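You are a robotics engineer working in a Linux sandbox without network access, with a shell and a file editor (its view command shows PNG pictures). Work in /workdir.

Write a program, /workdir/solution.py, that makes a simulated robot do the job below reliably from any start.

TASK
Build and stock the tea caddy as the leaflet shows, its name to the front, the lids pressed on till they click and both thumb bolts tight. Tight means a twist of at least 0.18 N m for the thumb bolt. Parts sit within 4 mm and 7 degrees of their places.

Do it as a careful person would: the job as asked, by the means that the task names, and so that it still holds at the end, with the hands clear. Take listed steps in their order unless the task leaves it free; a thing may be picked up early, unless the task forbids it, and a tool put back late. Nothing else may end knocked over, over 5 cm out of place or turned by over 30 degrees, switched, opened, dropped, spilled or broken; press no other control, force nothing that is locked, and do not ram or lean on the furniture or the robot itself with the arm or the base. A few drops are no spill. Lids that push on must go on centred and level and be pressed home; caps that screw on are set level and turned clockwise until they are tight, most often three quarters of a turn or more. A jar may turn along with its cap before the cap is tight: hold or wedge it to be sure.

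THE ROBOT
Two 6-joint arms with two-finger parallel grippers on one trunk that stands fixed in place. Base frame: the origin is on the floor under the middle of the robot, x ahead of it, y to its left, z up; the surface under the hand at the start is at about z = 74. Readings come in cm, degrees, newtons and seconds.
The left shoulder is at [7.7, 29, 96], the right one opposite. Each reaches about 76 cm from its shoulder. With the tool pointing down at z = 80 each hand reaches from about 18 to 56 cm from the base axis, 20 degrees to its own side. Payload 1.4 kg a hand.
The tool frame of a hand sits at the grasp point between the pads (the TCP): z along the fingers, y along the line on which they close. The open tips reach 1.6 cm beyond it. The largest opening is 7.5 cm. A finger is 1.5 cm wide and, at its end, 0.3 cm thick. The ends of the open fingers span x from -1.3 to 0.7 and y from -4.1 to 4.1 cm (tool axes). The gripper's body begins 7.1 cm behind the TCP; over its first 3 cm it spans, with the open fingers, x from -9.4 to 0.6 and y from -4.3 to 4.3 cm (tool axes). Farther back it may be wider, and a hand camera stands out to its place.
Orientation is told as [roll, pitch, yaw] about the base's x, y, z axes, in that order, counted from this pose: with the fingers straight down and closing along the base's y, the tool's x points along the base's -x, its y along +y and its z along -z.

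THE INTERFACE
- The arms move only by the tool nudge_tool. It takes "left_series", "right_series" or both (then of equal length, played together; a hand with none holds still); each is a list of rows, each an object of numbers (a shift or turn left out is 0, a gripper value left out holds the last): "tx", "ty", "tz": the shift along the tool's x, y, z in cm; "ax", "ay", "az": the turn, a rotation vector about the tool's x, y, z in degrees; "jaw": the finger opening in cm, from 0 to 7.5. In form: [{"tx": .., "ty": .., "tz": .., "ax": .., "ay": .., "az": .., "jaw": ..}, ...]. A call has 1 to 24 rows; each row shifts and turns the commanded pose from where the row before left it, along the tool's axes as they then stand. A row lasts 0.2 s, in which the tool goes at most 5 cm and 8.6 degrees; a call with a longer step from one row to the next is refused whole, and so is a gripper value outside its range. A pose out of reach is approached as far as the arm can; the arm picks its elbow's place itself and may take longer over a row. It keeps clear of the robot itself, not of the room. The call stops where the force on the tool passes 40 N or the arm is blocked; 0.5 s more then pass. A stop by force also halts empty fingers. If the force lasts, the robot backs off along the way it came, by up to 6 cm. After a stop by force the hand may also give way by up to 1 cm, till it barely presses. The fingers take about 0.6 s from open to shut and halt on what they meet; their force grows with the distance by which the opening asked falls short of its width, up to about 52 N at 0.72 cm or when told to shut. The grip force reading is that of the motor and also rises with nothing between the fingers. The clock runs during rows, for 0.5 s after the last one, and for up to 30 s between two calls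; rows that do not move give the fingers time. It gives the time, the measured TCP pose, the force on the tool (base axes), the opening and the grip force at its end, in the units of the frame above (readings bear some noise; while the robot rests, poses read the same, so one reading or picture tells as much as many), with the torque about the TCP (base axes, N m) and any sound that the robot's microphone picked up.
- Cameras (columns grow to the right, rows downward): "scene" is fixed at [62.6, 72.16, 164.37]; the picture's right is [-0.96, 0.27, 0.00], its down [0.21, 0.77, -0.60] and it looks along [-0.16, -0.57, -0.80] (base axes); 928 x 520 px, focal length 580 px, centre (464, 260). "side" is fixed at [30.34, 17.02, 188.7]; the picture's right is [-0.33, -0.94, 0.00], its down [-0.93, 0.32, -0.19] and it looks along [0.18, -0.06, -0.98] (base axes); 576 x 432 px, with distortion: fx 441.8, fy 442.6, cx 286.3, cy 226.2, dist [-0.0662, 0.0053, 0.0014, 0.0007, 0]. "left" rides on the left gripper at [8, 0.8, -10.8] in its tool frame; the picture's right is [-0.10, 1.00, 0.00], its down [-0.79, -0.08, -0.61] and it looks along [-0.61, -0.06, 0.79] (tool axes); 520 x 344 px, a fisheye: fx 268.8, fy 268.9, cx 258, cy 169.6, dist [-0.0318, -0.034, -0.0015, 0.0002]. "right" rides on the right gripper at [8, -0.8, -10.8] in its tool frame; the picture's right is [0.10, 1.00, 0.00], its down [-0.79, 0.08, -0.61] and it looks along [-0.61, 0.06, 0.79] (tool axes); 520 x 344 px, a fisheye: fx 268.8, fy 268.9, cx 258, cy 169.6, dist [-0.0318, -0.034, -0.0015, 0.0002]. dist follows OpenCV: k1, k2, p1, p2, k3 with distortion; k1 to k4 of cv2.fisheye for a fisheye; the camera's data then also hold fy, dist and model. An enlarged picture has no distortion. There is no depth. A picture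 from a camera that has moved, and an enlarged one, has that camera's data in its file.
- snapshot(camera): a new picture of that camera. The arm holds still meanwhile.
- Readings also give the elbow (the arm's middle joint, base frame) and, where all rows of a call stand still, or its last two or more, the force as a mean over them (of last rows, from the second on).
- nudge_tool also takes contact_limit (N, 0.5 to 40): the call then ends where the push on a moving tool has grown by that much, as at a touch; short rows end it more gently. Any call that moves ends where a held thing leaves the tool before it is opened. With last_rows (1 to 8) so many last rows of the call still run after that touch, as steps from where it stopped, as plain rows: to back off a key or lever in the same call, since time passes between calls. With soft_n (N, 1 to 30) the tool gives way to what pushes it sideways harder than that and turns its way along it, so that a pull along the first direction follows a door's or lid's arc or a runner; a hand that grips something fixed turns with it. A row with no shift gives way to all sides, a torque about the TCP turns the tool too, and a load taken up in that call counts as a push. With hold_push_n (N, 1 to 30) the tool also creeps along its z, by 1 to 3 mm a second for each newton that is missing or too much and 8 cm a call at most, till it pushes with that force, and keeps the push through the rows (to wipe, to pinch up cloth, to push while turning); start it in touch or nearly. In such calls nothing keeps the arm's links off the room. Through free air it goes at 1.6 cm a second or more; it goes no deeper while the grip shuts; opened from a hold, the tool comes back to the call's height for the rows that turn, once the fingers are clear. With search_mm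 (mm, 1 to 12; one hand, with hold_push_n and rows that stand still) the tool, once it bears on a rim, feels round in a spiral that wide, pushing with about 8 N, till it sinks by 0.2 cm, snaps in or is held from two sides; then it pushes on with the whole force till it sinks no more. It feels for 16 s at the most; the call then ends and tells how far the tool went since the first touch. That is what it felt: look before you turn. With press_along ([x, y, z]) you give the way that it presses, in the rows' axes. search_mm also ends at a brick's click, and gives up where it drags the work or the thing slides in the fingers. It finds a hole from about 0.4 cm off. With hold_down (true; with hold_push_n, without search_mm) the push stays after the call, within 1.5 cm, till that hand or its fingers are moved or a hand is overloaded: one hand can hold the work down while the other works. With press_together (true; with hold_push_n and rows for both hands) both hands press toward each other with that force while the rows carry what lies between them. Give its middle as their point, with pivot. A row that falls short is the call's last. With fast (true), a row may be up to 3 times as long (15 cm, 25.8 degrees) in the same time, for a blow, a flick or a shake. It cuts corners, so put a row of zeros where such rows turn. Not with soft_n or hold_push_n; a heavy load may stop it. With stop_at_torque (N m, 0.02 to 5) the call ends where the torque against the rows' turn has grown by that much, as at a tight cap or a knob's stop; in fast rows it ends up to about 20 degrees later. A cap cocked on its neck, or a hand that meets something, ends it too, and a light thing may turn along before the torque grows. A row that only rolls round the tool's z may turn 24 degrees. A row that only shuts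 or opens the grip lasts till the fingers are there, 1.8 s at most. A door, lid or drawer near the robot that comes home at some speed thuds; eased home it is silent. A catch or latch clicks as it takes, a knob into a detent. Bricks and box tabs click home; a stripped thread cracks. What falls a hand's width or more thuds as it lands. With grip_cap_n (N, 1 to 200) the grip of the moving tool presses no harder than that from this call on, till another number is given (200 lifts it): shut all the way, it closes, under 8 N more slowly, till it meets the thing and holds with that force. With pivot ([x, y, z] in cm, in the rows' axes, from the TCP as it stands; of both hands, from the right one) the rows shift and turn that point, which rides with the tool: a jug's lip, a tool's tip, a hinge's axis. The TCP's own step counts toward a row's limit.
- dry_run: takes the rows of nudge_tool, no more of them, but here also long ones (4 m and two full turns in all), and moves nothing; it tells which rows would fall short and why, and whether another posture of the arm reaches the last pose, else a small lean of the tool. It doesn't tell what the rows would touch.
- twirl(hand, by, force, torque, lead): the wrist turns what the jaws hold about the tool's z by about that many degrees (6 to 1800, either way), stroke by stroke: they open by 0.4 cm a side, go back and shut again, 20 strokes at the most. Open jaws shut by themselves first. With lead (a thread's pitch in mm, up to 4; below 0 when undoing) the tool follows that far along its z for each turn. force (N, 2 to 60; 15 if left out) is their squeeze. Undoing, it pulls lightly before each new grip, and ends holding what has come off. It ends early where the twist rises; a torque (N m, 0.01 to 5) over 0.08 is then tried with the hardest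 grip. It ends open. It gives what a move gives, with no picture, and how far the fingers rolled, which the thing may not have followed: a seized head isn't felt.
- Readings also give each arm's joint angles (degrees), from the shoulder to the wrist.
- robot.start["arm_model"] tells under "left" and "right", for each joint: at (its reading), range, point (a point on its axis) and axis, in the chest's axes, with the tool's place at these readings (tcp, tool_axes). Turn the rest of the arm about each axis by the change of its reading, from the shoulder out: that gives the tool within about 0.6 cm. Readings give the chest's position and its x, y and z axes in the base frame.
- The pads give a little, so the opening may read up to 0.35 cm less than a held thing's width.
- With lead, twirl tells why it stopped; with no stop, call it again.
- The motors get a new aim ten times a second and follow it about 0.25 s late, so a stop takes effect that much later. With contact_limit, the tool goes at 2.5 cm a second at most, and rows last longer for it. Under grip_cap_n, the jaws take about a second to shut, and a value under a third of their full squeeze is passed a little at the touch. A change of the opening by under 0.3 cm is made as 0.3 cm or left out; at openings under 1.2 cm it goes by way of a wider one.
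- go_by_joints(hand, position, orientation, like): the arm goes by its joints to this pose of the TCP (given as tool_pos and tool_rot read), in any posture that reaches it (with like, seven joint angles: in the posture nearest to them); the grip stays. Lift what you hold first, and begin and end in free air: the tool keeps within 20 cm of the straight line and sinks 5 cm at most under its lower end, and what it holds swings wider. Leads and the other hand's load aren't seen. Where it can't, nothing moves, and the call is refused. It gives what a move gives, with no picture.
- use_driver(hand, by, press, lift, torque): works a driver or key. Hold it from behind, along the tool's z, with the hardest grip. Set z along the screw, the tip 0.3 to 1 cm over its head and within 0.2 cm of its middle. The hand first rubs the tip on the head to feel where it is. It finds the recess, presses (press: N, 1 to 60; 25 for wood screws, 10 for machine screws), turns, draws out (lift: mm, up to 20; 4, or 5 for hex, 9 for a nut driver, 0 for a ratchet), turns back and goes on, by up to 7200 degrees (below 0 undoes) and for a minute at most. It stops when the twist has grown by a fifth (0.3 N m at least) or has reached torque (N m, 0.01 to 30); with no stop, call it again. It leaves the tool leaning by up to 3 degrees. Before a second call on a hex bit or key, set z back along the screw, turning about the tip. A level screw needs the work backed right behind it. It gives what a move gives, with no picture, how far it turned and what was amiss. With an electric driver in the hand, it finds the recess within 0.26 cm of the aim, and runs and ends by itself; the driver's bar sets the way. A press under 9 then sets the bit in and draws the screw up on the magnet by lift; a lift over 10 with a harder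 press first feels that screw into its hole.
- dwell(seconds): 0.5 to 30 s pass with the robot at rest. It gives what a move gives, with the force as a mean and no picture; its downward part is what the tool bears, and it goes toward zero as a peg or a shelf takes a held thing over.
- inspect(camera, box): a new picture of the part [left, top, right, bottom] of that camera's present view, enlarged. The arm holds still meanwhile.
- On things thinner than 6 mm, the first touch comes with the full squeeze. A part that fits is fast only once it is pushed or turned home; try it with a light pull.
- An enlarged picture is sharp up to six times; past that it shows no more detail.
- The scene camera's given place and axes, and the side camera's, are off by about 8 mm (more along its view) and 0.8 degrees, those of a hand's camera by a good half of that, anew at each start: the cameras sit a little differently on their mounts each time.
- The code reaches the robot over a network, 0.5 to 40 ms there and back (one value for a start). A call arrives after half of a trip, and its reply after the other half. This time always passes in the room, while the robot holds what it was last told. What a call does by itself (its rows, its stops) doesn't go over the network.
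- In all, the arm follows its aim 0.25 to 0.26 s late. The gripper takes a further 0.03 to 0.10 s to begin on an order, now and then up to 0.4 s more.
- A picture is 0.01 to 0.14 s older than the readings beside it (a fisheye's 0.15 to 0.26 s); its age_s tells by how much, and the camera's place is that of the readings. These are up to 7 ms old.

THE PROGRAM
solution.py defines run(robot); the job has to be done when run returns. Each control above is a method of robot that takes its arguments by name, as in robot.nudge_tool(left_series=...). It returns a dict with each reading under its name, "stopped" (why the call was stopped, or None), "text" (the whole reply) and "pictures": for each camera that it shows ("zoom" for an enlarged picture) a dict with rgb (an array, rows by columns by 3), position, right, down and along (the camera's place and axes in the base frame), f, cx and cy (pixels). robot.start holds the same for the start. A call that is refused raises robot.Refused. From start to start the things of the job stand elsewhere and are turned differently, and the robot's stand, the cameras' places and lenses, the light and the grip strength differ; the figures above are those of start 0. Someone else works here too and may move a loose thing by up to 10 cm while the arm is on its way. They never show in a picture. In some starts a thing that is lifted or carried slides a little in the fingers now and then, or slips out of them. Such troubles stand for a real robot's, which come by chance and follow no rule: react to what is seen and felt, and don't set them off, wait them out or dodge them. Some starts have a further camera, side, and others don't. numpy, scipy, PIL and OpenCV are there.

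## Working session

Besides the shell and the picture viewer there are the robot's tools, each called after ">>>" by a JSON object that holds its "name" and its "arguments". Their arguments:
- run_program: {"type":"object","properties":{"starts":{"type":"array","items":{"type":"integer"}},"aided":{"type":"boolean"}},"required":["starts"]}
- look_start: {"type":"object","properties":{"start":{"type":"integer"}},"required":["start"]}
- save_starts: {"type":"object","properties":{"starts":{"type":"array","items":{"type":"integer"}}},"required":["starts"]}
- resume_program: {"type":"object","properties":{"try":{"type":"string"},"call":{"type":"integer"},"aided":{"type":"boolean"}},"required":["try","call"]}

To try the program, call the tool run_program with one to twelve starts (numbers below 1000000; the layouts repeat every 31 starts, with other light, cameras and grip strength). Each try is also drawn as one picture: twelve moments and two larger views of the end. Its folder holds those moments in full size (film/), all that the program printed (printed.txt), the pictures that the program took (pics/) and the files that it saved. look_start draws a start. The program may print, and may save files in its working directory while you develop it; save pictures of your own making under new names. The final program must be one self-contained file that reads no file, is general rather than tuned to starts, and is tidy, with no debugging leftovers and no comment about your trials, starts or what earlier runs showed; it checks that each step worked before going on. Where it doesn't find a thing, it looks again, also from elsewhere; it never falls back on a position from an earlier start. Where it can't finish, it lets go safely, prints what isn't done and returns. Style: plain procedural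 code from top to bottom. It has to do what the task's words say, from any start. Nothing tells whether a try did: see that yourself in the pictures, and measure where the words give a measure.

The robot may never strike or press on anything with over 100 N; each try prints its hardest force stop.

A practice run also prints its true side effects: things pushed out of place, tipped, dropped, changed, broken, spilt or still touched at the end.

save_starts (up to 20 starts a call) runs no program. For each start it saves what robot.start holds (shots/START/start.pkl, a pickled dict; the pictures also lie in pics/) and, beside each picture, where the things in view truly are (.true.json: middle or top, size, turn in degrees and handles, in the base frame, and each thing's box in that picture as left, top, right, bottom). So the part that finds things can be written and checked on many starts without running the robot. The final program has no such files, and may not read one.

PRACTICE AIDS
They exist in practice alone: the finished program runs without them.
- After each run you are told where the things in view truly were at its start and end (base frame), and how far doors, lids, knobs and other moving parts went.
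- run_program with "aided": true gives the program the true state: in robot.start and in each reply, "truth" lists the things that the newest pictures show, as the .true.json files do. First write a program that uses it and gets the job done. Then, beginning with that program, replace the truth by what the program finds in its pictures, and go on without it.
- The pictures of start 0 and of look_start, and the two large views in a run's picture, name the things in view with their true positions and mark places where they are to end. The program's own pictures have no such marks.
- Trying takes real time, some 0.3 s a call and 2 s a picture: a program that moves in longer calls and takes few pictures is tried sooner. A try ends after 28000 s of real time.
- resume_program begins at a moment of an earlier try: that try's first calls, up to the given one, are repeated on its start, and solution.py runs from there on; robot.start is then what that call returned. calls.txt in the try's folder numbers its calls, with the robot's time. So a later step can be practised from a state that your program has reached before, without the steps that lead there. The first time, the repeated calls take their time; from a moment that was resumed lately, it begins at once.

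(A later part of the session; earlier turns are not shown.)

```bash
cd /workdir; cat src/a_head.py src/b_shapes.py
```

```text
"""Builds and stocks the tea caddy.

Every part is tracked by fitting the edges of its model to the pictures. One filter holds the poses of the parts
together with the errors of the arms and cameras, so each picture also calibrates the robot. Units: cm and degrees.
"""
import functools
import itertools

import cv2
import numpy as np
from scipy.spatial import ConvexHull
from scipy.spatial.transform import Rotation

TABLE = 74.0
UP = np.array([0.0, 0.0, 1.0])
SIDE = {"left": 1, "right": -1}
OTHER = {"left": "right", "right": "left"}
STATE = {}


# ---------------------------------------------------------------- geometry

def rot(v):
    return cv2.Rodrigues(np.radians(np.array(v, float)))[0]


def rvec(R):
    return Rotation.from_matrix(R).as_rotvec(degrees=True)


def frame(p=(0, 0, 0), R=np.eye(3)):
    T = np.eye(4)
    T[:3, :3], T[:3, 3] = R, p
    return T


def inv(T):
    return frame(-T[:3, :3].T @ T[:3, 3], T[:3, :3].T)


def spin(yaw, p=(0, 0, 0)):
    return frame(p, rot([0, 0, yaw]))


def raised(T, height):
    return frame(height * UP) @ T


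def screw(x):
    return frame(x[:3], rot(x[3:]))


def between(A, B):
    """The shift and turn from A to B, in A's axes."""
    D = inv(A) @ B
    return np.r_[D[:3, 3], rvec(D[:3, :3])]


def adjoint(T):
    """Turns a small motion in T's own axes into one in the axes that T is given in."""
    (x, y, z), A = np.radians(T[:3, 3]), np.zeros((6, 6))
    A[:3, :3] = A[3:, 3:] = T[:3, :3]
    A[:3, 3:] = np.array([[0, -z, y], [z, 0, -x], [-y, x, 0]]) @ T[:3, :3]
    return A


def carry(T, P):
    return np.asarray(P, float) @ T[:3, :3].T + T[:3, 3]


def norm(v):
    return np.sqrt(np.einsum("...i,...i", v, v))


def unit(v):
    return v / np.maximum(norm(v), 1e-9)[..., None]


def wrap(angle, period=360):
    return (angle + period / 2) % period - period / 2


def heading(v):
    return np.degrees(np.arctan2(v[1], v[0]))


def lean(T):
    return np.degrees(np.arccos(np.clip(T[2, 2], -1, 1)))


def tool(p, yaw=0, tilt=0, roll=0):
    """A tool pose: fingers down, then tilted forward about the closing line, then turned."""
    return frame(p, rot([0, 0, yaw]) @ rot([0, -tilt, 0]) @ rot([roll, 0, 0]) @ np.diag([-1, 1, -1]))


def tool_angles(T):
    yaw, pitch, roll = Rotation.from_matrix(T[:3, :3] @ np.diag([-1, 1, -1])).as_euler("ZYX", degrees=True)
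    return yaw, -pitch, roll


# ---------------------------------------------------------------- arm kinematics

FOOT = np.array([6.0, 30.0, 96.0])
UPPER_ARM, FOREARM, WRIST, ELBOW_KINK = 26.4, 25.225, 7.4, 13.77
WRIST_TO_TCP = np.array([4.4, 0.0, 16.63])
LOWEST = np.array([-100.0, -60, 17, -87, 3, -117])
HIGHEST = np.array([120.0, 116, 160, 87, 177, 117])


def mirror(T, side):
    M = np.diag([1, SIDE[side], 1, 1])
    return M @ T @ M


def linkage(q):
    """The left arm's shoulder, elbow and two wrist points, and the tool's pose, for these joint angles."""
    turn, pitch, sway, roll = np.radians([-q[0], 90 - q[1] - q[2] - q[3], q[4] - 90, q[5]])
    out, across = np.array([np.cos(turn), np.sin(turn), 0]), np.array([-np.sin(turn), np.cos(turn), 0])
    slopes = np.r_[0, np.radians([90 - q[1], 90 + ELBOW_KINK - q[1] - q[2]]), pitch][:, None]
    ways = out * np.cos(slopes) + UP * np.sin(slopes)
    points = FOOT + np.cumsum(ways * [[2], [UPPER_ARM], [FOREARM], [WRIST]], axis=0)
    z = ways[3] * np.cos(sway) + across * np.sin(sway)
    x, y = out * np.sin(pitch) - UP * np.cos(pitch), across * np.cos(sway) - ways[3] * np.sin(sway)
    R = np.array([x * np.cos(roll) - y * np.sin(roll), x * np.sin(roll) + y * np.cos(roll), z]).T
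    return points, frame(points[3] + R @ WRIST_TO_TCP, R)


def forward(q, side):
    return mirror(linkage(q)[1], side)


def inverse(T, side):
    T = mirror(T, side)
    x, z = T[:3, 0], T[:3, 2]
    wrist = T[:3, 3] - T[:3, :3] @ WRIST_TO_TCP - FOOT
    turn = np.arctan2(wrist[1], wrist[0])
    out, across = np.array([np.cos(turn), np.sin(turn), 0]), np.array([-np.sin(turn), np.cos(turn), 0])
    pitch, sway = np.arctan2(z[2], z @ out), np.arcsin(np.clip(z @ across, -1, 1))
    u, v = wrist @ out - 2 - WRIST * np.cos(pitch), wrist[2] - WRIST * np.sin(pitch)
    bend = np.arccos(np.clip((u * u + v * v - UPPER_ARM ** 2 - FOREARM ** 2) / (2 * UPPER_ARM * FOREARM), -1, 1))
    rise = np.arctan2(v, u) + np.arctan2(FOREARM * np.sin(bend), UPPER_ARM + FOREARM * np.cos(bend))
    x0 = out * np.sin(pitch) - UP * np.cos(pitch)
    y0 = across * np.cos(sway) - (out * np.cos(pitch) + UP * np.sin(pitch)) * np.sin(sway)
    q = np.degrees([-turn, -rise, bend, rise - bend - pitch, sway, np.arctan2(-x @ y0, x @ x0)])
    return wrap(q + [0, 90, ELBOW_KINK, -ELBOW_KINK, 90, 0])


def gravity_load(q):
    """About how hard the arm's weight bends each joint."""
    upper, fore, pitch, sway = np.radians(
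        [90 - q[1], 90 + ELBOW_KINK - q[1] - q[2], 90 - q[1] - q[2] - q[3], q[4] - 90])
    wrist = (1 + np.cos(sway)) / 2 * np.cos(pitch)
    elbow = 0.6 * np.cos(fore) + wrist / 4
    return np.array([0, np.cos(upper) + elbow, elbow, wrist, np.sin(sway) * np.sin(pitch), 0])


def footing(side, errors):
    foot = frame(FOOT * [1, SIDE[side], 1])
    return foot @ screw(errors[12:18]) @ inv(foot)


def true_pose(side, q, errors):
    """Where the tool really is at these readings, given joint offsets, sag, and errors of the foot and the tool."""
    bent = q + errors[:6] + errors[6:12] * gravity_load(q)
    return footing(side, errors) @ forward(bent, side) @ screw(errors[18:])


def joints_for(hand, T):
    """The joint readings at which the hand is really at T."""
    side, errors = hand["side"], hand["on"]["errors"]
    q = bent = inverse(inv(footing(side, errors)) @ T @ inv(screw(errors[18:]) @ hand["local"]), side)
    for _ in range(3):
        q = bent - errors[:6] - errors[6:12] * gravity_load(q)
    return q


def joint_room(q):
    return min((q - LOWEST).min(), (HIGHEST - q).min())


# ---------------------------------------------------------------- models of the parts

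COLOUR = {
    "walnut": (0.49, 0.36, 0.29), "beech": (0.95, 0.78, 0.54), "slate": (0.42, 0.46, 0.53),
    "gold": (0.55, 0.43, 0.16), "steel": (0.55, 0.53, 0.52), "hole": (0.12, 0.09, 0.08),
    "brass": (0.72, 0.56, 0.17), "shade": (0.35, 0.27, 0.13),
    "finger": (0.22, 0.23, 0.25), "knob": (0.44, 0.33, 0.24), "label": (1.15, 1.15, 1.1), "unknown": (np.nan,) * 3,
    "sugar": (1.16, 1.15, 1.15), "coffee": (0.54, 0.35, 0.23), "creamer": (0.35, 0.56, 0.94),
    "cocoa": (1.06, 0.62, 0.26), "black tea": (0.58, 0.5, 0.86), "green tea": (0.42, 0.68, 0.45),
    "camomile": (1.1, 0.9, 0.4), "beaker": (1.06, 0.5, 0.47), "inside": (0.42, 0.12, 0.1), "tea": (0.6, 0.6, 0.58),
}
CARTONS = ("sugar", "coffee", "creamer", "cocoa")
TINS = ("black tea", "green tea", "camomile")
FLOOR, RIM, PITCH, SOCKET, SOCKET_FLOOR = 1.2, 4.0, 5.8, 14.2, 2.8
TIN_HEIGHT, POST_HEIGHT, BAR_HEIGHT, BOLT_LENGTH = 7.4, 9.6, 2.0, 12.15
BAR_LEVEL, BAR_RECESS, THREAD_LEVEL = 11.8, 0.6, 2.3
# The holders that parts come in, the parts' places in them, and how deep they sit there.
HOLDERS = {
    "long divider": ("long rack", [frame((0, 0, 0.4))], 0.6),
    "short divider": ("short rack", [spin(90, (x, 0, 0.4)) for x in (-4.2, 0, 4.2)], 0.6),
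    "post": ("stand", [frame((x, 0, 0.4)) for x in (-2.8, 2.8)], 2.6),
    "bolt": ("stand", [frame((x, 5.5, 0.4)) for x in (-3, 3)], 9.6),
}
# Sections of a finger from its tip back: z, the two edges in x, and the thickness.
FINGER = ((1.65, -0.58, 0.53, 0.29), (0.3, -1.8, 0.67, 0.43), (-1.2, -2.75, 0.67, 0.7), (-3.2, -4.0, 0.72, 1.47),
          (-6.3, -8.5, 0.85, 2.5))


def block(x0, x1, y0, y1, z0, z1, colour, edges=True):
    low, high = np.sort([[x0, x1], [y0, y1], [z0, z1]]).T
    corners = np.array(list(itertools.product(*zip(low, high))), float)
    lines = [corners[[i, i | b]] for i in range(8) for b in (1, 2, 4) if edges and not i & b]
    return dict(normals=np.r_[np.eye(3), -np.eye(3)], limits=np.r_[high, -low], radius=0, colour=colour,
                lines=lines, rounds=[], corners=corners)


def drum(radius, z0, z1, colour, x=0, y=0, edges=True):
    corners = np.array(list(itertools.product((x - radius, x + radius), (y - radius, y + radius), (z0, z1))))
    return dict(normals=np.array([UP, -UP]), limits=np.array([z1, -z0]), radius=radius, centre=np.array([x, y]),
                colour=colour, lines=[], rounds=[(x, y, radius, z0, z1)] if edges else [], corners=corners)


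def wedge(corners, colour, lines=()):
    corners = np.array(corners, float)
    planes = np.unique(ConvexHull(corners).equations.round(6), axis=0)
    return dict(normals=planes[:, :3], limits=-planes[:, 3], radius=0, colour=colour,
                lines=[corners[list(line)] for line in lines], rounds=[], corners=corners)


def shape(solids, symmetry=180):
    """Convex solids in one frame; symmetry is the turn about z after which it looks the same (0 if round)."""
    corners = np.vstack([s["corners"] for s in solids])
    return dict(solids=solids, low=corners.min(0), high=corners.max(0), symmetry=symmetry,
                lines=np.array([line for s in solids for line in s["lines"]]).reshape(-1, 2, 3),
                rounds=[r for s in solids for r in s["rounds"]])


def tray_shape():
    solids = [block(-11.85, 11.85, -6.05, 6.05, 0, FLOOR, "walnut", False)]
    near, far = SOCKET - 1.14, SOCKET + 1.14
    for i in (-1, 1):
        solids += [block(-11.85, 11.85, i * 6.05, i * 6.65, 0, RIM, "walnut"),
                   block(i * 11.85, i * near, -6.65, 6.65, 0, RIM, "walnut"),
                   block(i * far, i * 16.5, -6.65, 6.65, 0, RIM, "walnut"),
                   block(i * near, i * far, -1.14, 1.14, 0, SOCKET_FLOOR, "walnut"),
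                   drum(0.33, SOCKET_FLOOR, SOCKET_FLOOR + 0.01, "hole", i * SOCKET)]
        for j in (-1, 1):
            solids += [block(i * near, i * far, j * 1.14, j * 6.65, 0, RIM, "walnut"),
                       block(i * 11.35, i * 11.85, j * 0.32, j * 6.05, FLOOR, RIM, "walnut"),
                       block(i * 0.32, i * (PITCH - 0.32), j * 5.55, j * 6.05, FLOOR, RIM, "walnut"),
                       block(i * (PITCH + 0.32), i * 11.85, j * 5.55, j * 6.05, FLOOR, RIM, "walnut")]
    return shape(solids)


def part_shapes():
    teeth = [(i * a, i * b) for i in (-1, 1) for a, b in ((0.3, PITCH - 0.3), (PITCH + 0.3, 11.8))]
    shapes = {
        "tray": tray_shape(),
        "long divider": shape([block(-11.8, 11.8, -0.25, 0.25, 0, 1.4, "beech")]
                              + [block(a, b, -0.25, 0.25, 1.4, 2.8, "beech") for a, b in teeth]),
        "short divider": shape([block(-6, 6, -0.25, 0.25, 1.4, 2.8, "beech")]
                               + [block(i * 0.3, i * 6, -0.25, 0.25, 0, 1.4, "beech") for i in (-1, 1)]),
        "long rack": shape([block(-12.45, 12.45, -1.6, 1.6, 0, 1, "slate")]),
        "short rack": shape([block(-6, 6, -6.8, 6.8, 0, 1, "slate")]),
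        "stand": shape([block(-4.75, 4.75, y0, y1, 0, top, "slate")
                        for y0, y1, top in ((-2.5, 2, 3), (2, 4, 1), (4, 7, 10))], 360),
        "post": shape([block(-1.1, 1.1, -1.1, 1.1, 0, POST_HEIGHT, "beech"),
                       drum(0.34, POST_HEIGHT, POST_HEIGHT + 0.01, "hole")], 90),
        "bar": shape([block(-16.2, 16.2, -1.7, 1.7, 0, BAR_HEIGHT, "walnut")]
                     + [drum(0.35, BAR_HEIGHT, BAR_HEIGHT + 0.01, "hole", i * SOCKET) for i in (-1, 1)]),
        "bolt": shape([drum(1.28, BOLT_LENGTH + 0.4, BOLT_LENGTH + 1.43, "gold"),
                       drum(0.78, BOLT_LENGTH, BOLT_LENGTH + 0.4, "gold"), drum(0.25, 0, BOLT_LENGTH, "steel")], 0),
        "lid": shape([drum(2.35, 0.9, 1.1, "gold", edges=False), drum(2.55, 0.65, 0.9, "brass"),
                      drum(0.9, 1.1, 2.4, "knob"), drum(2.15, 0, 0.65, "shade")], 0),
        "beaker": shape([drum(2.55, 0, TIN_HEIGHT, "beaker"), drum(2.2, TIN_HEIGHT, TIN_HEIGHT + 0.01, "inside")], 0),
    }
    for kind in CARTONS:
        shapes[kind] = shape([block(-2.55, 2.55, -2.55, 2.55, 0, 4.6, kind)], 90)
    for kind in TINS:
        shapes[kind] = shape([drum(2.55, 0, TIN_HEIGHT, kind), drum(2.56, 4.5, 6.15, "label"),
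                              drum(2.25, TIN_HEIGHT, TIN_HEIGHT + 0.01, "tea", edges=False)], 0)
    return shapes


def finger_section(section, opening, sign, grow=0.0):
    z, back, front, thick = section
    inner, z = opening / 2 - min(grow, 0.05), z + grow
    return [(x, sign * (inner + y), z) for x, y in ((back - grow, 0), (front + grow, 0),
                                                    (front + grow, thick + 2 * grow), (back - grow, 0.3 + 2 * grow))]


def finger_shape(opening):
    sides, tip = [(i, i + 4) for i in range(4)], [(i, (i + 1) % 4) for i in range(4)]
    return shape([wedge(finger_section(a, opening, sign) + finger_section(b, opening, sign), "finger",
                        sides + (tip if a is FINGER[0] else []))
                  for sign in (-1, 1) for a, b in zip(FINGER[:3], FINGER[1:])])


def gripper_shape(opening):
    """The gripper, a little oversize, as something that hides other things."""
    solids = [wedge(finger_section(a, opening, sign, 0.12) + finger_section(b, opening, sign, 0.12), "unknown")
              for sign in (-1, 1) for a, b in ((FINGER[0], FINGER[2]), (FINGER[2], FINGER[4]))]
    return shape(solids + [block(-9.8, 1.2, -5, 5, -10.3, -5.9, "unknown", False),
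                           block(-10, -0.6, -3.8, 3.8, -20, -10.3, "unknown", False),
                           block(6, 10, -2.8, 2.8, -13.5, -8.8, "unknown", False),
                           block(-1, 6, -1.4, 1.4, -13.5, -11.2, "unknown", False)])


SHAPES = part_shapes()
# The plate of the robot's stand, which overhangs the table's edge.
PLATE = dict(T=np.eye(4), shape=shape([block(-8, 16.5, -43, 43, 81.5, 85.7, "unknown", False)]))
LINKS = [shape([drum(radius, -radius, length + radius, "unknown", edges=False)])
         for radius, length in ((5.5, UPPER_ARM), (4.5, FOREARM), (4.5, WRIST))]
```

```bash
cd /workdir; cat src/c_vision.py src/d_belief.py
```

```text
# ---------------------------------------------------------------- pictures and edges

def white_of(rgb):
    """The colour of the table top, which fills much of a whole picture."""
    pixels = rgb[::4, ::4].reshape(-1, 3).astype(np.float32)
    level = pixels.sum(1)
    low, high = np.percentile(level, [65, 92])
    return np.median(pixels[(level >= low) & (level <= high)], axis=0) + 1


def given_pose(picture):
    u, _, vt = np.linalg.svd(np.c_[picture["right"], picture["down"], picture["along"]])
    return frame(picture["position"], u @ vt)


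def make_view(picture, camera):
    light = cv2.GaussianBlur((picture["rgb"] / camera["white"]).astype(np.float32) ** 2, (0, 0), 0.7)
    return dict(camera=camera, light=light, image=np.sqrt(light), lens=picture.get("model"), dist=picture.get("dist"),
                focal=np.array([picture["f"], picture.get("fy", picture["f"])]),
                centre=np.array([picture["cx"], picture["cy"]]) - 0.5, slopes={})


def project(view, P):
    T, k = view["camera"]["T"], view["dist"]
    Q = (np.asarray(P, float) - T[:3, 3]) @ T[:3, :3]
    if view["lens"] == "fisheye":
        r = np.maximum(np.hypot(Q[..., 0], Q[..., 1]), 1e-9)
        t = np.minimum(np.arctan2(r, Q[..., 2]), 1.35)
        s = t * t
        xy = Q[..., :2] * (t * (1 + s * (k[0] + s * (k[1] + s * (k[2] + s * k[3])))) / r)[..., None]
    else:
        xy = Q[..., :2] / np.maximum(Q[..., 2:], 1e-3)
        if k is not None:
            x, y = xy[..., 0], xy[..., 1]
            s = np.minimum(x * x + y * y, 3)
            g = 1 + s * (k[0] + s * (k[1] + s * k[4]))
            xy = np.stack([x * g + 2 * k[2] * x * y + k[3] * (s + 2 * x * x),
                           y * g + k[2] * (s + 2 * y * y) + 2 * k[3] * x * y], -1)
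    return xy * view["focal"] + view["centre"]


def in_picture(view, uv, margin=3):
    height, width = view["image"].shape[:2]
    inside = ((uv > margin) & (uv < np.array([width, height]) - 1 - margin)).all(-1)
    return inside & (norm(uv - view["centre"]) < 0.48 * width - margin) if view["lens"] == "fisheye" else inside


def sample(image, uv):
    return cv2.remap(image, uv.astype(np.float32), None, cv2.INTER_LINEAR, borderMode=cv2.BORDER_REPLICATE)


def first_hits(solid, eye, rays):
    """How far each ray (a column) goes to a convex solid (infinite if it misses), and the normal there."""
    along = solid["normals"] @ rays + 1e-12
    t = (solid["limits"] - solid["normals"] @ eye)[:, None] / along
    entries = np.where(along < 0, t, -1e9)
    enter, leave = entries.max(0), np.where(along > 0, t, 1e9).min(0)
    normal = solid["normals"][entries.argmax(0)]
    if solid["radius"]:
        e, flat = eye[:2] - solid["centre"], rays[:2]
        a, b = (flat ** 2).sum(0), e @ flat
        root = b * b - a * (e @ e - solid["radius"] ** 2)
        half = np.sqrt(np.maximum(root, 0))
        wall = (-b - half) / a
        leave = np.where(root > 0, np.minimum(leave, (-b + half) / a), -1e9)
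        outward = np.c_[(e + (flat * wall).T) / solid["radius"], 0 * wall]
        normal, enter = np.where((wall > enter)[:, None], outward, normal), np.maximum(enter, wall)
    return np.where((enter < leave) & (enter > 0), enter, np.inf), normal


def cast(scene, eye, rays):
    """Depth, place in the scene's list (-1 for the table), colour and normal of what each ray meets first."""
    depth = np.where(rays[:, 2] < -1e-3, (TABLE - eye[2]) / np.minimum(rays[:, 2], -1e-3), 1e4)
    owner, colour, normals = np.full(len(rays), -1), np.ones((len(rays), 3)), np.tile(UP, (len(rays), 1))
    for number, thing in enumerate(scene):
        R, model = thing["T"][:3, :3], thing["shape"]
        origin, own = (eye - thing["T"][:3, 3]) @ R, R.T @ rays.T + 1e-12
        a, b = (model["low"] - 1e-3 - origin)[:, None] / own, (model["high"] + 1e-3 - origin)[:, None] / own
        near = np.flatnonzero(np.maximum(np.minimum(a, b).max(0), 0) < np.maximum(a, b).min(0))
        for solid in model["solids"] if len(near) else ():
            far, normal = first_hits(solid, origin, own[:, near])
            hit = far < depth[near]
            k = near[hit]
            depth[k], owner[k], colour[k], normals[k] = far[hit], number, COLOUR[solid["colour"]], normal[hit] @ R.T
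    return depth, owner, colour, normals


def render(scene, eye, rays):
    """The colour along each ray, and whose it is. Sides are darker than tops; gaps and the table near things too."""
    depth, owner, colour, normals = cast(scene, eye, rays)
    ahead = (eye + rays * depth[:, None] + 0.9 * normals).T
    light, shut_in = 0.6 + 0.4 * np.maximum(normals[:, 2], 0), np.zeros(len(rays), bool)
    for thing in scene:
        T, model = thing["T"], thing["shape"]
        if model["high"][2] > 1.5 and T[2, 3] < TABLE + 1.5:
            own = T[:3, :3].T @ (ahead - T[:3, 3:])
            gap = np.sqrt(((own - np.clip(own, model["low"][:, None], model["high"][:, None])) ** 2).sum(0))
            light *= 1 - 0.25 * np.exp(-gap / 2.5) * (owner < 0) * (T[2, 3] < TABLE + 0.2)
            shut_in |= (gap == 0) & (owner >= 0) & (model is not SHAPES["stand"])
    metal = np.isin(colour[:, 2], [COLOUR[name][2] for name in ("gold", "brass", "steel")])
    return colour * np.where(metal, 1, light * np.where(shut_in, 0.55, 1))[:, None], owner


def outline(model, eye, gap):
    """Points on a shape's edges, with their directions, in the shape's frame."""
    points, ways, lines = [np.zeros((0, 3))], [np.zeros((0, 3))], list(model["lines"])
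    for x, y, r, z0, z1 in model["rounds"]:
        a = np.linspace(0, 2 * np.pi, int(np.clip(6.3 * r / gap, 10, 90)), endpoint=False)
        for z in (z0, z1):
            points.append(np.c_[x + r * np.cos(a), y + r * np.sin(a), z + 0 * a])
            ways.append(np.c_[-np.sin(a), np.cos(a), 0 * a])
        e = eye[:2] - (x, y)
        spread = np.arccos(min(1, r / max(norm(e), 1e-6)))
        for a in np.arctan2(e[1], e[0]) + np.array([-spread, spread]):
            lines.append([[x + r * np.cos(a), y + r * np.sin(a), z] for z in (z0, z1)])
    lines = np.array(lines)
    count = np.round(norm(lines[:, 1] - lines[:, 0]) / gap + 0.2).astype(int)
    k = np.repeat(np.arange(len(count)), count)
    t = (np.arange(len(k)) - np.repeat(np.cumsum(count) - count, count) + 0.5) / count[k]
    along = lines[k, 1] - lines[k, 0]
    return np.vstack(points + [lines[k, 0] + along * t[:, None]]), np.vstack(ways + [unit(along)])


def edges(view, things, scene):
    """The edges of these things that the view should show, with the step of colour across each."""
    eye, focal = view["camera"]["T"][:3, 3], view["focal"][0]
    parts = []
    for number, thing in enumerate(things):
        T, model = thing["T"], thing["shape"]
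        origin = carry(inv(T), eye)
        far = max(norm(origin - (model["low"] + model["high"]) / 2), 10)
        points, ways = outline(model, origin, min(6 * far / focal, 1.0))
        parts.append((points, carry(T, points), ways @ T[:3, :3].T, np.full(len(points), number)))
    local, P, ways, who = [np.concatenate(column) for column in zip(*parts)]
    far, rays = norm(P - eye), unit(P - eye)
    across = np.cross(rays, ways)
    k = np.flatnonzero(in_picture(view, project(view, P)) & (norm(across) > 0.25))
    k = k[cast(scene, eye, rays[k])[0] > far[k] - 0.05]
    pixel = unit(across[k]) / focal
    seen = render(scene, eye, np.vstack([rays[k] + s * pixel for s in (-2.6, -0.7, 0.7, 2.6)]))[0].reshape(4, -1, 3)
    step, clutter = seen[2] - seen[1], norm(seen[0] - seen[1]) + norm(seen[3] - seen[2])
    keep = (norm(step) > 0.07) & np.isfinite(clutter)
    k, step, clutter, pixel = k[keep], step[keep], clutter[keep], pixel[keep]
    uv = project(view, P[k])
    normal = unit(project(view, P[k] + 0.01 * ways[k]) - uv)[:, ::-1] * (1, -1)
    normal *= np.sign((normal * (project(view, eye + rays[k] + pixel) - uv)).sum(1))[:, None]
    hue = step - 0.5 * step.mean(1, keepdims=True)
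    weight = np.minimum(norm(step) / 0.5, 1) * norm(across[k]) * np.where(clutter > 0.3 * norm(step), 0.35, 1)
    # Between two pale greys, or two shades of one hue, shadows decide which side is the brighter.
    ratio = np.log(seen[2, keep] / seen[1, keep])
    shades = (np.ptp(ratio, axis=1) < 0.2) & (np.abs(ratio.mean(1)) < 0.4)
    either = (seen[1:3, keep].min((0, 2)) > 0.7) & (np.ptp(seen[1:3, keep], axis=2).max(0) < 0.08)
    weight, either = np.where(shades & ~either, 0.6, 1) * weight, either | shades
    return dict(local=local[k], who=who[k], uv=uv, normal=normal, weight=weight, either=either,
                level=seen[1:3, keep].mean((0, 2)), probe=hue / (hue * step).sum(1)[:, None])


def match(view, found, span):
    """The offset in pixels from each edge to the best fitting step in the picture, and how sure that is."""
    offsets, along = np.arange(-span - 2, span + 3), found["normal"][:, ::-1] * (1, -1)
    light = sum(sample(view["light"], (found["uv"] + s * along)[:, None] + offsets[:, None] * found["normal"][:, None])
                for s in (-1.7, 0, 1.7)) / 3
    level = np.sqrt(light).mean(1, keepdims=True) + 0.01
    light = light / (2 * level) * np.clip(found["level"][:, None, None] / level.mean(2, keepdims=True), 1, 1.8)
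    steps = ((light[:, 2:] - light[:, :-2]) * found["probe"][:, None]).sum(2)
    steps = np.where(found["either"][:, None], np.abs(steps), steps)
    middle, offsets = steps[:, 1:-1], offsets[2:-2]
    peak = (middle >= steps[:, :-2]) & (middle > steps[:, 2:]) & (middle > 0.08)
    score = peak * np.minimum(middle, 0.6) * np.exp(-0.5 * (offsets / (0.6 * span + 0.5)) ** 2)
    i, j = np.arange(len(score)), score.argmax(1)
    a, b, c = steps[i, j], steps[i, j + 1], steps[i, j + 2]
    fine = np.clip(0.5 * (a - c) / np.minimum(a - 2 * b + c, -1e-6), -0.5, 0.5)
    return offsets[j] + fine, peak[i, j] * np.clip(b / 0.3, 0, 1)


def agreement(view, found, P, blur):
    """For each placing P of the edge points, how well the blurred picture bears them out (0 to 1)."""
    if blur not in view["slopes"]:
        image = cv2.GaussianBlur(view["image"], (0, 0), blur)
        view["slopes"][blur] = [cv2.Sobel(image, cv2.CV_32F, a, 1 - a) * float(0.31 * np.hypot(blur, 1))
                                for a in (1, 0)]
    uv, normal = project(view, P), found["normal"]
    gx, gy = [np.einsum("snc,nc->sn", sample(g, uv), found["probe"].astype(np.float32)) for g in view["slopes"][blur]]
    across, along = gx * normal[:, 0] + gy * normal[:, 1], np.abs(gx * normal[:, 1] - gy * normal[:, 0])
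    across = np.where(found["either"], np.maximum(across, -0.7 * across), across)
    return np.clip((across - 0.7 * along) / 0.6, 0, 1) @ found["weight"] / found["weight"].sum()


def thinned(found, most):
    total = np.cumsum(found["weight"])
    k = np.unique(np.searchsorted(total, (np.arange(most) + 0.5) / most * total[-1]))
    return {name: column[k] for name, column in found.items()}


def edge_points(things, found):
    T = np.array([thing["T"] for thing in things])[found["who"]]
    return np.einsum("nij,nj->ni", T[:, :3, :3], found["local"]) + T[:, :3, 3]


# ---------------------------------------------------------------- the filter: where everything is, and how surely

ARM_DOUBT = np.r_[[2.5] * 6, 0, [1.0] * 4, 0, [0.7] * 3, [0.7] * 3, [0.08] * 3, [0.5] * 3]
VIEW_DOUBT = np.array([0.3, 0.3, 0.3, 0.5, 0.5, 0.5])
HAND_DOUBT = np.array([0.1, 0.1, 0.1, 0.22, 0.22, 0.22])
LOOK_DOUBT = np.array([0.1, 0.1, 0.1, 0.35, 0.35, 0.35])


def new_body(kind, local, on=None, size=6, **more):
    """Adds something with a pose to the filter. It rides on another body, or stands in the room."""
    first = len(STATE["drift"])
    STATE["cov"], STATE["drift"] = np.pad(STATE["cov"], (0, size)), np.pad(STATE["drift"], (0, size))
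    body = dict(kind=kind, local=local, on=on, rows=slice(first, first + size), **more)
    STATE["bodies"].append(body)
    refresh()
    return body


def refresh():
    """Works out each body's pose in the room, and how that moves with the filter's numbers."""
    done = set()

    def update(body):
        if id(body) in done:
            return
        done.add(id(body))
        parent = body["on"]
        if parent:
            update(parent)
        if "errors" in body:
            body["local"] = true_pose(body["side"], body["q"], body["errors"])
        body["T"] = parent["T"] @ body["local"] if parent else body["local"]
        body["moves"] = parent["moves"].copy() if parent else np.zeros((6, len(STATE["drift"])))
        body["moves"][:, body["rows"]] = adjoint(body["T"]) @ body.get("effects", np.eye(6))

    for body in STATE["bodies"]:
        update(body)


def loosen(body, doubt, about=None):
    """Adds doubt about a body's pose: shifts and turns in the axes of the pose about (its own if left out)."""
    A = np.diag(doubt) if about is None else adjoint(inv(body["T"]) @ about) * doubt
    STATE["cov"][body["rows"], body["rows"]] += A @ A.T


def put(body, T, on, doubt, about=None):
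    """Forgets what was known of a body and sets it anew."""
    body["on"], body["local"] = on, inv(on["T"]) @ T if on else T
    STATE["cov"][body["rows"]] = 0
    STATE["cov"][:, body["rows"]] = 0
    refresh()
    loosen(body, doubt, about)


def sliding(shift, turn):
    """The doubt about something that stands on a level surface."""
    return np.array([shift, shift, 0, 0, 0, turn])


def advance(step):
    for body in STATE["bodies"]:
        if "errors" in body:
            body["errors"] = body["errors"] + step[body["rows"]]
        else:
            body["local"] = body["local"] @ screw(step[body["rows"]])
    STATE["drift"] = STATE["drift"] + step
    refresh()


def remember():
    return STATE["cov"].copy(), STATE["drift"], [dict(body) for body in STATE["bodies"]]


def recall(memory):
    STATE["cov"], STATE["drift"] = memory[0].copy(), memory[1]
    for body, copy in zip(STATE["bodies"], memory[2]):
        body.update(copy)


def seek(views, things, scene):
    """Tries poses of the things (as one piece) in the views, as far as the doubt goes, and takes the best."""
    shown = [(view, edges(view, things, scene)) for view in views]
    shown = [(view, thinned(found, 160)) for view, found in shown if len(found["uv"]) >= 10]
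    if not shown:
        return
    points = [edge_points(things, found) for _, found in shown]
    middle = points[0].mean(0)
    link = adjoint(frame(-middle)) @ (things[0]["moves"] - shown[0][0]["camera"]["moves"])
    values, axes = np.linalg.eigh(link @ STATE["cov"] @ link.T)
    sigmas = np.sqrt(np.maximum(values, 1e-10))
    random = np.random.default_rng(0)

    def placings(P, X):
        motion = (X * sigmas) @ axes.T
        turned = (P - middle) @ Rotation.from_rotvec(motion[:, 3:], degrees=True).as_matrix().transpose(0, 2, 1)
        return turned + middle + motion[:, None, :3]

    reach = [norm(np.median(norm(project(view, placings(P, np.eye(6))) - project(view, P)), axis=1))
             for (view, _), P in zip(shown, points)]
    if max(reach) < 2:
        return
    X, width = 1.25 * random.normal(size=(2500, 6)), 0.5
    for _ in range(5):
        score = np.mean([agreement(view, found, placings(P, X), int(np.clip(round(0.5 * width * pixels), 1, 6)))
                         for (view, found), P, pixels in zip(shown, points, reach)], axis=0)
        best = X[np.argsort(0.006 * (X ** 2).sum(1) - score)[:25]]
        X = np.vstack([best, np.repeat(best, 24, axis=0) + 0.6 * width * random.normal(size=(600, 6))])
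        width *= 0.62
    advance(STATE["cov"] @ link.T @ axes @ (best[0] / sigmas))


def fit(views, things, scene, spans=(6, 4, 3)):
    """Brings the models' edges onto the pictures' and updates the filter.

    Gives for each view and thing the weight of the edges that were borne out, and of all that should show: of all
    edges, and of those that tell the thing's place along its own x.
    """
    size = len(STATE["drift"])
    tally, information = np.zeros((2, len(views), len(things), 2)), np.zeros((size, size))
    for span in spans:
        matched = []
        for number, view in enumerate(views):
            found = edges(view, things, scene)
            if len(found["uv"]):
                matched.append((number, view, found, *match(view, found, span)))
        for _ in range(3):
            information, pull = np.zeros((size, size)), np.zeros(size)
            for number, view, found, offset, sure in matched:
                P, normal, who = edge_points(things, found), found["normal"], found["who"]
                uv = project(view, P)
                miss = offset - ((uv - found["uv"]) * normal).sum(1)
                slope = np.stack([((project(view, P + 0.01 * a) - uv) * normal).sum(1) * 100 for a in np.eye(3)], 1)
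                noise = np.hypot(0.5, 0.025 * norm(slope))
                weight = found["weight"] * sure / (2 * noise) ** 2
                weight = weight / (1 + (miss / np.maximum(1.3 * noise, span / 3)) ** 2) ** 2
                rows = np.c_[slope, np.radians(np.cross(P, slope))]
                for i in np.unique(who):
                    mine, link = who == i, things[i]["moves"] - view["camera"]["moves"]
                    information += link.T @ (rows[mine].T @ (rows[mine] * weight[mine, None])) @ link
                    pull += link.T @ (rows[mine].T @ (weight * miss)[mine])
                borne = found["weight"] * sure * (np.abs(miss) < 2.2 * noise)
                endwise = (unit(slope) * np.array([thing["T"][:3, 0] for thing in things])[who]).sum(1) ** 2
                tally[:, number] = [np.c_[np.bincount(who, w, len(things)), np.bincount(who, w * endwise, len(things))]
                                    for w in (borne, found["weight"])]
            gain = np.linalg.solve(np.eye(size) + STATE["cov"] @ information, STATE["cov"])
            advance(gain @ (pull + information @ STATE["drift"]) - STATE["drift"])
    if information.any():
        STATE["cov"] = (gain + gain.T) / 2
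    STATE["drift"] = np.zeros(size)
    return tally


def support(tally):
    """The share of the edges that were borne out; less where the things' ends were not."""
    borne, due = tally.reshape(2, -1, 2).sum(1)
    return min(borne[0] / max(due[0], 1e-6), (borne[1] + 1) / (due[1] + 1) + 0.15)


def arm_bodies(hand):
    """The gripper and the arm's links, as things that can be in the way."""
    points = linkage(hand["on"]["q"])[0] * [1, SIDE[hand["side"]], 1]
    bodies = [hand]
    for model, a, b in zip(LINKS, points, points[1:]):
        z = unit(b - a)
        x = unit(np.cross(z, [-a[1] + FOOT[1] * SIDE[hand["side"]], a[0] - FOOT[0], 0]))
        bodies.append(dict(T=frame(a, np.c_[x, np.cross(z, x), z]), shape=model))
    return bodies


def known(but=()):
    return [thing for thing in STATE["things"] if thing["known"] and not any(thing is other for other in but)]


def whole_scene(but=()):
    return known(but) + [PLATE] + [body for hand in STATE["hands"].values() for body in arm_bodies(hand)]


def things_of(kind):
    return [thing for thing in STATE["things"] if thing["kind"] == kind]


def call(name, **arguments):
    """Calls the robot, and notes its readings and what it heard."""
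    reply = getattr(STATE["robot"], name)(**arguments)
    STATE["heard"] += " ".join(line for line in reply["text"].split("\n") if line.startswith("heard"))
    if name not in ("snapshot", "inspect"):
        take_readings(reply)
    return reply


def take_readings(reply):
    STATE["reply"] = reply
    for side, hand in STATE["hands"].items():
        roll, pitch, yaw = reply[side + "_tool_rot"]
        arm = hand["on"]
        arm["read"] = tool(reply[side + "_tool_pos"], yaw, -pitch, roll)
        q = inverse(arm["read"], side)
        if np.abs(q - arm["q"]).max() > 0.5:
            T = true_pose(side, q, arm["errors"])
            arm["effects"] = np.array([between(T, true_pose(side, q, arm["errors"] + 0.01 * a)) * 100
                                       for a in np.eye(len(ARM_DOUBT))]).T
        # What the arm's model leaves unexplained changes as the arm moves on.
        kept, rows = np.exp(-norm(q - arm["q"]) / 25), hand["rows"]
        hand["local"], arm["q"] = screw(kept * between(np.eye(4), hand["local"])), q
        STATE["cov"][rows] *= kept
        STATE["cov"][:, rows] *= kept
        loosen(hand, HAND_DOUBT * np.sqrt(1 - kept ** 2))
        if abs(reply[side + "_opening"] - hand["opening"]) > 0.03:
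            hand["opening"] = reply[side + "_opening"]
            hand["shape"] = gripper_shape(hand["opening"])
    refresh()


def set_up(robot):
    STATE.clear()
    STATE.update(robot=robot, heard="", bodies=[], things=[], hands={}, cameras={}, cov=np.zeros((0, 0)), drift=np.zeros(0))
    for side in SIDE:
        size = len(ARM_DOUBT)
        arm = new_body("arm", np.eye(4), size=size, side=side, q=np.zeros(6), errors=np.zeros(size),
                       effects=np.zeros((6, size)))
        loosen(arm, ARM_DOUBT)
        STATE["hands"][side] = new_body("hand", np.eye(4), arm, side=side, opening=-1, holds=None)
    take_readings(robot.start)
    for hand in STATE["hands"].values():
        hand.update(aim=hand["on"]["read"], adrift=True, parked=None)
    for name, picture in robot.start["pictures"].items():
        hand = STATE["hands"].get(name)
        mount = new_body("mount", inv(hand["T"]) @ given_pose(picture) if hand else given_pose(picture), hand)
        loosen(mount, np.repeat([0.45, 0.35] if hand else [0.9, 0.8], 3) * [1, 1, 1 if hand else 1.6, 1, 1, 1])
        camera = new_body("camera", np.eye(4), mount, white=white_of(picture["rgb"]), placed=False)
        camera["whole"] = make_view(picture, camera)
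        STATE["cameras"][name] = camera
    counts = {"short divider": 3, "lid": 3, "post": 2, "bolt": 2}
    for kind, model in SHAPES.items():
        for _ in range(counts.get(kind, 1)):
            STATE["things"].append(new_body(kind, np.eye(4), shape=model, known=False, lost=False, done=False,
                                            sunk=HOLDERS[kind][2] if kind in HOLDERS else 0))
    for kind, (holder, places, _) in HOLDERS.items():
        for thing, place in zip(things_of(kind), places):
            thing.update(on=things_of(holder)[0], local=place)


def take_view(name, focus=None):
    """A new picture; with focus (some points), an enlarged one of these, or None if they are out of sight."""
    camera = STATE["cameras"][name]
    # Seen from afar, the things are never quite where the hands found them: such a view gets some freedom of its own.
    middle = np.array([45, 10, TABLE]) if focus is None else focus.mean(0)
    put(camera, camera["on"]["T"], camera["on"], VIEW_DOUBT * (focus is not None or name not in SIDE), frame(middle))
    if focus is None:
        if name in SIDE:
            loosen(STATE["hands"][name], LOOK_DOUBT)
        camera["whole"] = make_view(call("snapshot", camera=name)["pictures"][name], camera)
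        return camera["whole"]
    uv = project(camera["whole"], focus)
    if not in_picture(camera["whole"], uv.mean(0), 12):
        return None
    middle, half = (uv.min(0) + uv.max(0)) / 2, np.maximum(np.ptp(uv, axis=0) / 2 + 6, 40)
    size = camera["whole"]["image"].shape[1::-1]
    box = np.r_[np.maximum(middle - half, 0), np.minimum(middle + half, size)]
    return make_view(call("inspect", camera=name, box=[int(v) for v in box])["pictures"]["zoom"], camera)
```

```bash
cd /workdir; cat src/e_motion.py src/f_find.py
```

```text
# ---------------------------------------------------------------- moving the arms

# How far each joint's command has to lead before friction lets the joint follow.
FRICTION = np.array([0.22, 0.85, 0.52, 0.35, 0.36, 0.3])


class Dropped(Exception):
    """The held thing has left the fingers."""


def grips(hand, thing):
    """Whether the fingers stand as far apart as the thing is wide."""
    width = GRIPS[thing["kind"]][0]
    return max(width - 0.5, 0.08) < hand["opening"] < width + 0.4


def nudge(hand, rows, **options):
    """Plays rows on one hand. False if the arm was stopped or fell short."""
    reply = call("nudge_tool", **{hand["side"] + "_series": rows}, **options)
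    stopped = reply["stopped"] or "out of reach" in reply["text"]
    if stopped or "hold_push_n" in options:
        hand.update(aim=hand["on"]["read"], adrift=True)
    if hand["holds"] and not grips(hand, hand["holds"]):
        raise Dropped
    return not stopped


def rows_through(start, poses, pace):
    rows = []
    for pose in poses:
        step = between(start, pose)
        count = int(max(1, np.ceil(norm(step[:3]) / 4.9), np.ceil(norm(step[3:]) / 8.4 / pace)))
        for i in range(count):
            shift = rot(step[3:] * i / count).T @ step[:3]
            rows.append(dict(zip(("tx", "ty", "tz", "ax", "ay", "az"), map(float, np.r_[shift, step[3:]] / count))))
        start = pose
    return rows


def send(hand, poses, jaw=None, **options):
    """Commands the poses, a row each. False if the arm was stopped or fell short."""
    rows = rows_through(hand["aim"], poses, 3 if options.get("fast") else 1)
    if jaw is not None:
        rows[0]["jaw"] = float(np.clip(jaw, 0, 7.5))
    hand["aim"] = poses[-1]
    return all(nudge(hand, rows[first:first + 24], **options) for first in range(0, len(rows), 24))


def drive(hand, path, touching=False, jaw=None, repeats=2, **options):
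    """Takes the hand through these true poses, leading each joint by its friction. False if it doesn't get there.

    Unless it is touching something, where the joints come to rest also tells where the command really lies.
    """
    side, arm = hand["side"], hand["on"]
    q = start = arm["q"]
    way, poses = np.zeros(6), []
    for T in path:
        target = np.clip(joints_for(hand, T), LOWEST, HIGHEST)
        moving = np.abs(target - q) > 0.08
        way, q = np.where(moving, np.sign(target - q), way), np.where(moving, target, q)
        poses.append(forward(np.clip(q + way * FRICTION, LOWEST - 0.9, HIGHEST + 0.9), side))
    if not send(hand, poses + poses[-1:], jaw, **options):
        return False
    if touching:
        return True
    miss = (forward(q, side) - arm["read"])[:3, 3]
    far = norm(miss) > 0.9
    if far and unit(miss) @ STATE["reply"][side + "_ft_force"] < -9:
        return False
    trust = 0.9 if far or hand["adrift"] else 0.7 if norm(q - start) > 15 else 0.45
    hand.update(aim=forward(inverse(hand["aim"], side) + trust * (arm["q"] - q), side), adrift=far)
    if far and repeats:
        return drive(hand, line(hand["T"], path[-1]), repeats=repeats - 1)
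    return norm((hand["T"] - path[-1])[:3, 3]) < 1.5


def line(A, B, step=1.0, turn=4.0):
    """Poses on the straight way from A to B."""
    motion = between(A, B)
    count = int(max(1, np.ceil(norm(motion[:3]) / step), np.ceil(norm(motion[3:]) / turn)))
    return [A @ screw(motion * (i + 1) / count) for i in range(count)]


def settle(hand, T, points=((0, 0, 0),), within=0.08, tries=4):
    """Corrects the hand till these points (in its frame) are where they would be with the hand at T.

    False if something keeps it from there.
    """
    for _ in range(tries):
        if norm((carry(hand["T"], points) - carry(T, points)) * [1, 1, 0.4]).max() < within:
            break
        if not drive(hand, line(hand["T"], T)):
            return False
    return True


def press(hand, force, rows=3, **options):
    """Pushes straight down with this force."""
    nudge(hand, [{"tz": 0.0}] * rows, hold_push_n=force, press_along=(-hand["T"][2, :3]).tolist(), **options)


def set_jaw(hand, opening, **options):
    send(hand, [hand["aim"]], opening, **options)


def swing(hand, A, B, step=3.5):
    """Poses from A to B on an arc round the arm's foot, easing in and out."""
    foot, ends = FOOT * [1, SIDE[hand["side"]], 0], []
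    for T in (A, B):
        out, (yaw, tilt, roll) = T[:3, 3] - foot, tool_angles(T)
        ends.append(np.array([norm(out[:2]), heading(out), out[2], wrap(yaw - heading(out)), tilt, roll]))
    change = ends[1] - ends[0]
    length = norm([change[0], np.radians(change[1]) * max(ends[0][0], ends[1][0]), change[2]])
    count = int(max(length / step, norm([change[1] + change[3], change[4], change[5]]) / 6.5)) + 3
    speed = np.minimum(np.minimum(np.arange(count), np.arange(count)[::-1]) + 0.6, 2)
    poses = []
    for part in np.cumsum(speed) / speed.sum():
        radius, turn, z, yaw, tilt, roll = ends[0] + part * change
        poses.append(tool(foot + rot([0, 0, turn]) @ [radius, 0, z], turn + yaw, tilt, roll))
    return poses


# ---------------------------------------------------------------- finding things

GRID_STEP = 0.8
GRID = np.stack(np.meshgrid(np.arange(12, 92, GRID_STEP), np.arange(-72, 76, GRID_STEP), [TABLE], indexing="ij"),
                -1)[:, :, 0]


def likeness(a, b):
    """How alike two colours are (0 to 1), going more by hue than by brightness."""
    d = np.log(np.asarray(a) + 0.06) - np.log(np.asarray(b) + 0.06)
    return np.exp(-0.5 * (((d[..., 0] - d[..., 1]) / 0.17) ** 2 + ((d[..., 2] - d[..., 1]) / 0.27) ** 2
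                          + (d.mean(-1) / 0.45) ** 2))


def with_riders(thing):
    return [thing] + [rider for other in STATE["things"] if other["on"] is thing for rider in with_riders(other)]


def base_of(thing):
    """The thing that this one stands in, or itself."""
    return base_of(thing["on"]) if thing["on"] and thing["on"]["kind"] != "hand" else thing


def corners_of(thing, grow=0.0):
    model = thing["shape"]
    return carry(thing["T"], list(itertools.product(*zip(model["low"] - grow, model["high"] + grow))))


def colour_fit(view, group, scene):
    """How well the picture has the things' colours, how well the table's round them, and how much of them shows."""
    eye = view["camera"]["T"][:3, 3]
    corners = np.vstack([corners_of(thing, 1.2) for thing in group])
    low, high = corners.min(0), corners.max(0)
    P = low + (high - low) * np.random.default_rng(0).random((900, 3))
    uv, rays = project(view, P), unit(P - eye)
    paint, owner = render(group + scene, eye, rays)
    like = likeness(sample(view["image"], uv[None])[0], paint)
    usable = in_picture(view, uv) & np.isfinite(like)
    on_it, round_it = usable & (owner >= 0) & (owner < len(group)), usable & (owner < 0)
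    whole = cast(group, eye, rays)[1] >= 0
    return (like[on_it].sum() / max(on_it.sum(), 1), like[round_it].sum() / max(round_it.sum(), 1),
            on_it.sum() / max(whole.sum(), 1))


def mark_of(thing):
    """The point of a thing round which a picture shows most of its colour."""
    height = thing["shape"]["high"][2]
    return np.array({"stand": (0, 5.5, 0.75 * height), "sugar": (0, 0, height)}.get(thing["kind"], (0, 0, 0.4 * height)))


def patches(view, thing, scene, near):
    """Places on the table where the picture has a patch of the thing's colour and size, with the patch's heading."""
    model, eye = thing["shape"], view["camera"]["T"][:3, 3]
    size = model["high"] - model["low"]
    white = thing["kind"] == "sugar"
    P = GRID + UP * mark_of(thing)[2]
    uv = project(view, P)
    image = sample(view["image"], uv)
    free = in_picture(view, uv) & (norm(GRID - near[0]) < near[1] + size[0] if near else True)
    free[free] = cast(scene, eye, unit(P[free] - eye))[1] < 0
    like = (free * likeness(image, 0.85 * np.array(COLOUR[model["solids"][0]["colour"]]))).astype(np.float32)
    if white:
        # On the white table this carton stands out only by its bright top.
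        level = cv2.morphologyEx(image.mean(-1), cv2.MORPH_CLOSE, np.ones((3, 3)))
        ring = cv2.dilate(level, cv2.circle(np.zeros((15, 15), np.uint8), (7, 7), 7, 1))
        like *= np.clip((level - cv2.blur(ring, (3, 3))) / 0.15 + 0.2, 0, 1)
    half = int((size[:2].max() / 2 + 4.5) / GRID_STEP)
    offsets = GRID_STEP * np.stack(np.meshgrid(*[np.arange(-half, half + 1)] * 2, [0], indexing="ij"), -1)[:, :, 0]
    yaws = np.arange(0, 180, 10) if size[0] > 1.5 * size[1] else [0]
    scores = []
    for yaw in yaws:
        beyond = (np.abs(offsets @ rot([0, 0, yaw])) - size / 2).max(-1)
        core, rim = beyond < 0.3, (beyond > 2.5) & (beyond < 4.2)
        scores.append(cv2.filter2D(like, -1, (core / core.sum() - rim / rim.sum()).astype(np.float32)))
    best, spots = np.max(scores, axis=0), []
    while len(spots) < (8 if white else 5) and best.max() > 0.07:
        at = np.unravel_index(best.argmax(), best.shape)
        spots.append((GRID[at], yaws[np.argmax([score[at] for score in scores])] if len(yaws) > 1 else None))
        best[norm(GRID - GRID[at]) < max(4, 0.4 * size[0])] = 0
    return spots


def guesses(view, thing, scene, near):
    """Poses at which the thing's edges roughly show in the view, with a score for each."""
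    found_poses, symmetry = [], thing["shape"]["symmetry"]
    members = [(inv(thing["T"]) @ rider["T"], rider["shape"]) for rider in with_riders(thing)]
    shifts = np.array([(x, y, 0) for x in np.arange(-3.6, 3.7, 0.6) for y in np.arange(-3.6, 3.7, 0.6)])
    for spot, yaw in patches(view, thing, scene, near):
        blur = int(np.clip(round(0.3 * view["focal"][0] / norm(spot - view["camera"]["T"][:3, 3])), 1, 5))
        tried = []
        for turn in np.arange(0, max(symmetry, 1), 15) if yaw is None else yaw + np.array([-5, 0, 5]):
            T = spin(turn, spot) @ frame(mark_of(thing) * [-1, -1, 0])
            group = [dict(T=T @ local, shape=model) for local, model in members]
            found = edges(view, group, group + scene)
            amount = found["weight"].sum()
            if amount > 2:
                found = thinned(found, 70)
                score = agreement(view, found, edge_points(group, found) + shifts[:, None], blur)
                tried.append((score.max(), amount, frame(shifts[score.argmax()]) @ T))
        tried.sort(key=lambda guess: -guess[0] * guess[1] ** 0.5)
        found_poses += [(score, T) for score, _, T in tried[:2 if symmetry == 360 else 1]]
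    return found_poses


def try_pose(thing, T, view, scene):
    """Fits the thing to the view from about T. Gives how much the picture then looks like it (0 to 1)."""
    group = with_riders(thing)
    put(thing, T, None, sliding(1.0, 6 if thing["shape"]["symmetry"] else 0))
    seek([view], group, group + scene)
    tally = fit([view], group, group + scene, (4, 3))
    colour, table, shown = colour_fit(view, group, scene)
    return support(tally) * min(colour / 0.45, 1) * min(table / 0.55, 1) * min(shown / 0.7, 1)


def find(thing, views):
    """Looks for a thing: where it was, then round there, or anywhere if it is new. True if it is found."""
    group = with_riders(thing)
    scene, before = whole_scene(group), remember()
    best, after, near = 0.72, None, (thing["T"][:3, 3], 13) if thing["known"] else None
    if near and views:
        view = max(views, key=lambda view: edges(view, group, group + scene)["weight"].sum())
        if try_pose(thing, thing["T"], view, scene) > 0.62:
            after = remember()
        recall(before)
    ranked = [] if after else [(*guess, view) for view in views for guess in guesses(view, thing, scene, near)]
    for _, T, view in sorted(ranked, key=lambda guess: -guess[0])[:4]:
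        score = try_pose(thing, T, view, scene)
        if score > best:
            best, after = score, remember()
        recall(before)
        if best > 0.85:
            break
    if after:
        recall(after)
        for member in group:
            member.update(known=True, lost=False)
    return bool(after)


def backdrop(but=()):
    """The things that stand where they were last seen."""
    return [thing for thing in known(but) if not base_of(thing)["lost"] and base_of(thing)["on"] is None]


def register(view, but=()):
    """Fits the standing things to a new view, and marks those that are gone. False if the view would not fit."""
    things, scene, before, camera = backdrop(but), whole_scene(), remember(), view["camera"]
    if not things:
        return False
    tries = []
    for nudged in (False, True) if camera["on"]["on"] else (False,):
        for thing in things:
            if thing["on"] is None:
                loosen(thing, sliding(0.05, 0.2) * (8 if nudged else 1 if camera["on"]["on"] else 0))
        if nudged:
            loosen(camera["on"]["on"], 2 * LOOK_DOUBT)
        seek([view], things, scene)
        tally = fit([view], things, scene)
        tries.append((support(tally) - 0.08 * nudged, tally, remember()))
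        recall(before)
        if support(tally) > 0.7:
            break
    score, tally, after = max(tries, key=lambda attempt: attempt[0])
    if tally[1, ..., 0].sum() < 10 or score < 0.48:
        return False
    recall(after)
    camera["placed"] = True
    for thing, borne, due in zip(things, *tally[:, 0, :, 0]):
        if thing["on"] is None and due > 10 and borne < 0.25 * due:
            thing["lost"] = True
    return True


def calibrate_camera(hand, views):
    """Finds where a hand's camera sits from the outline of the open fingers in its pictures."""
    fingers = [new_body("fingers", np.eye(4), hand, shape=finger_shape(hand["opening"]))]
    before, tries = remember(), []
    for view in views:
        seek([view], fingers, fingers)
        tries.append((support(fit(views, fingers, fingers, (4, 3, 3))), remember()))
        recall(before)
    score, after = max(tries, key=lambda attempt: attempt[0])
    recall(after)
    return score
```

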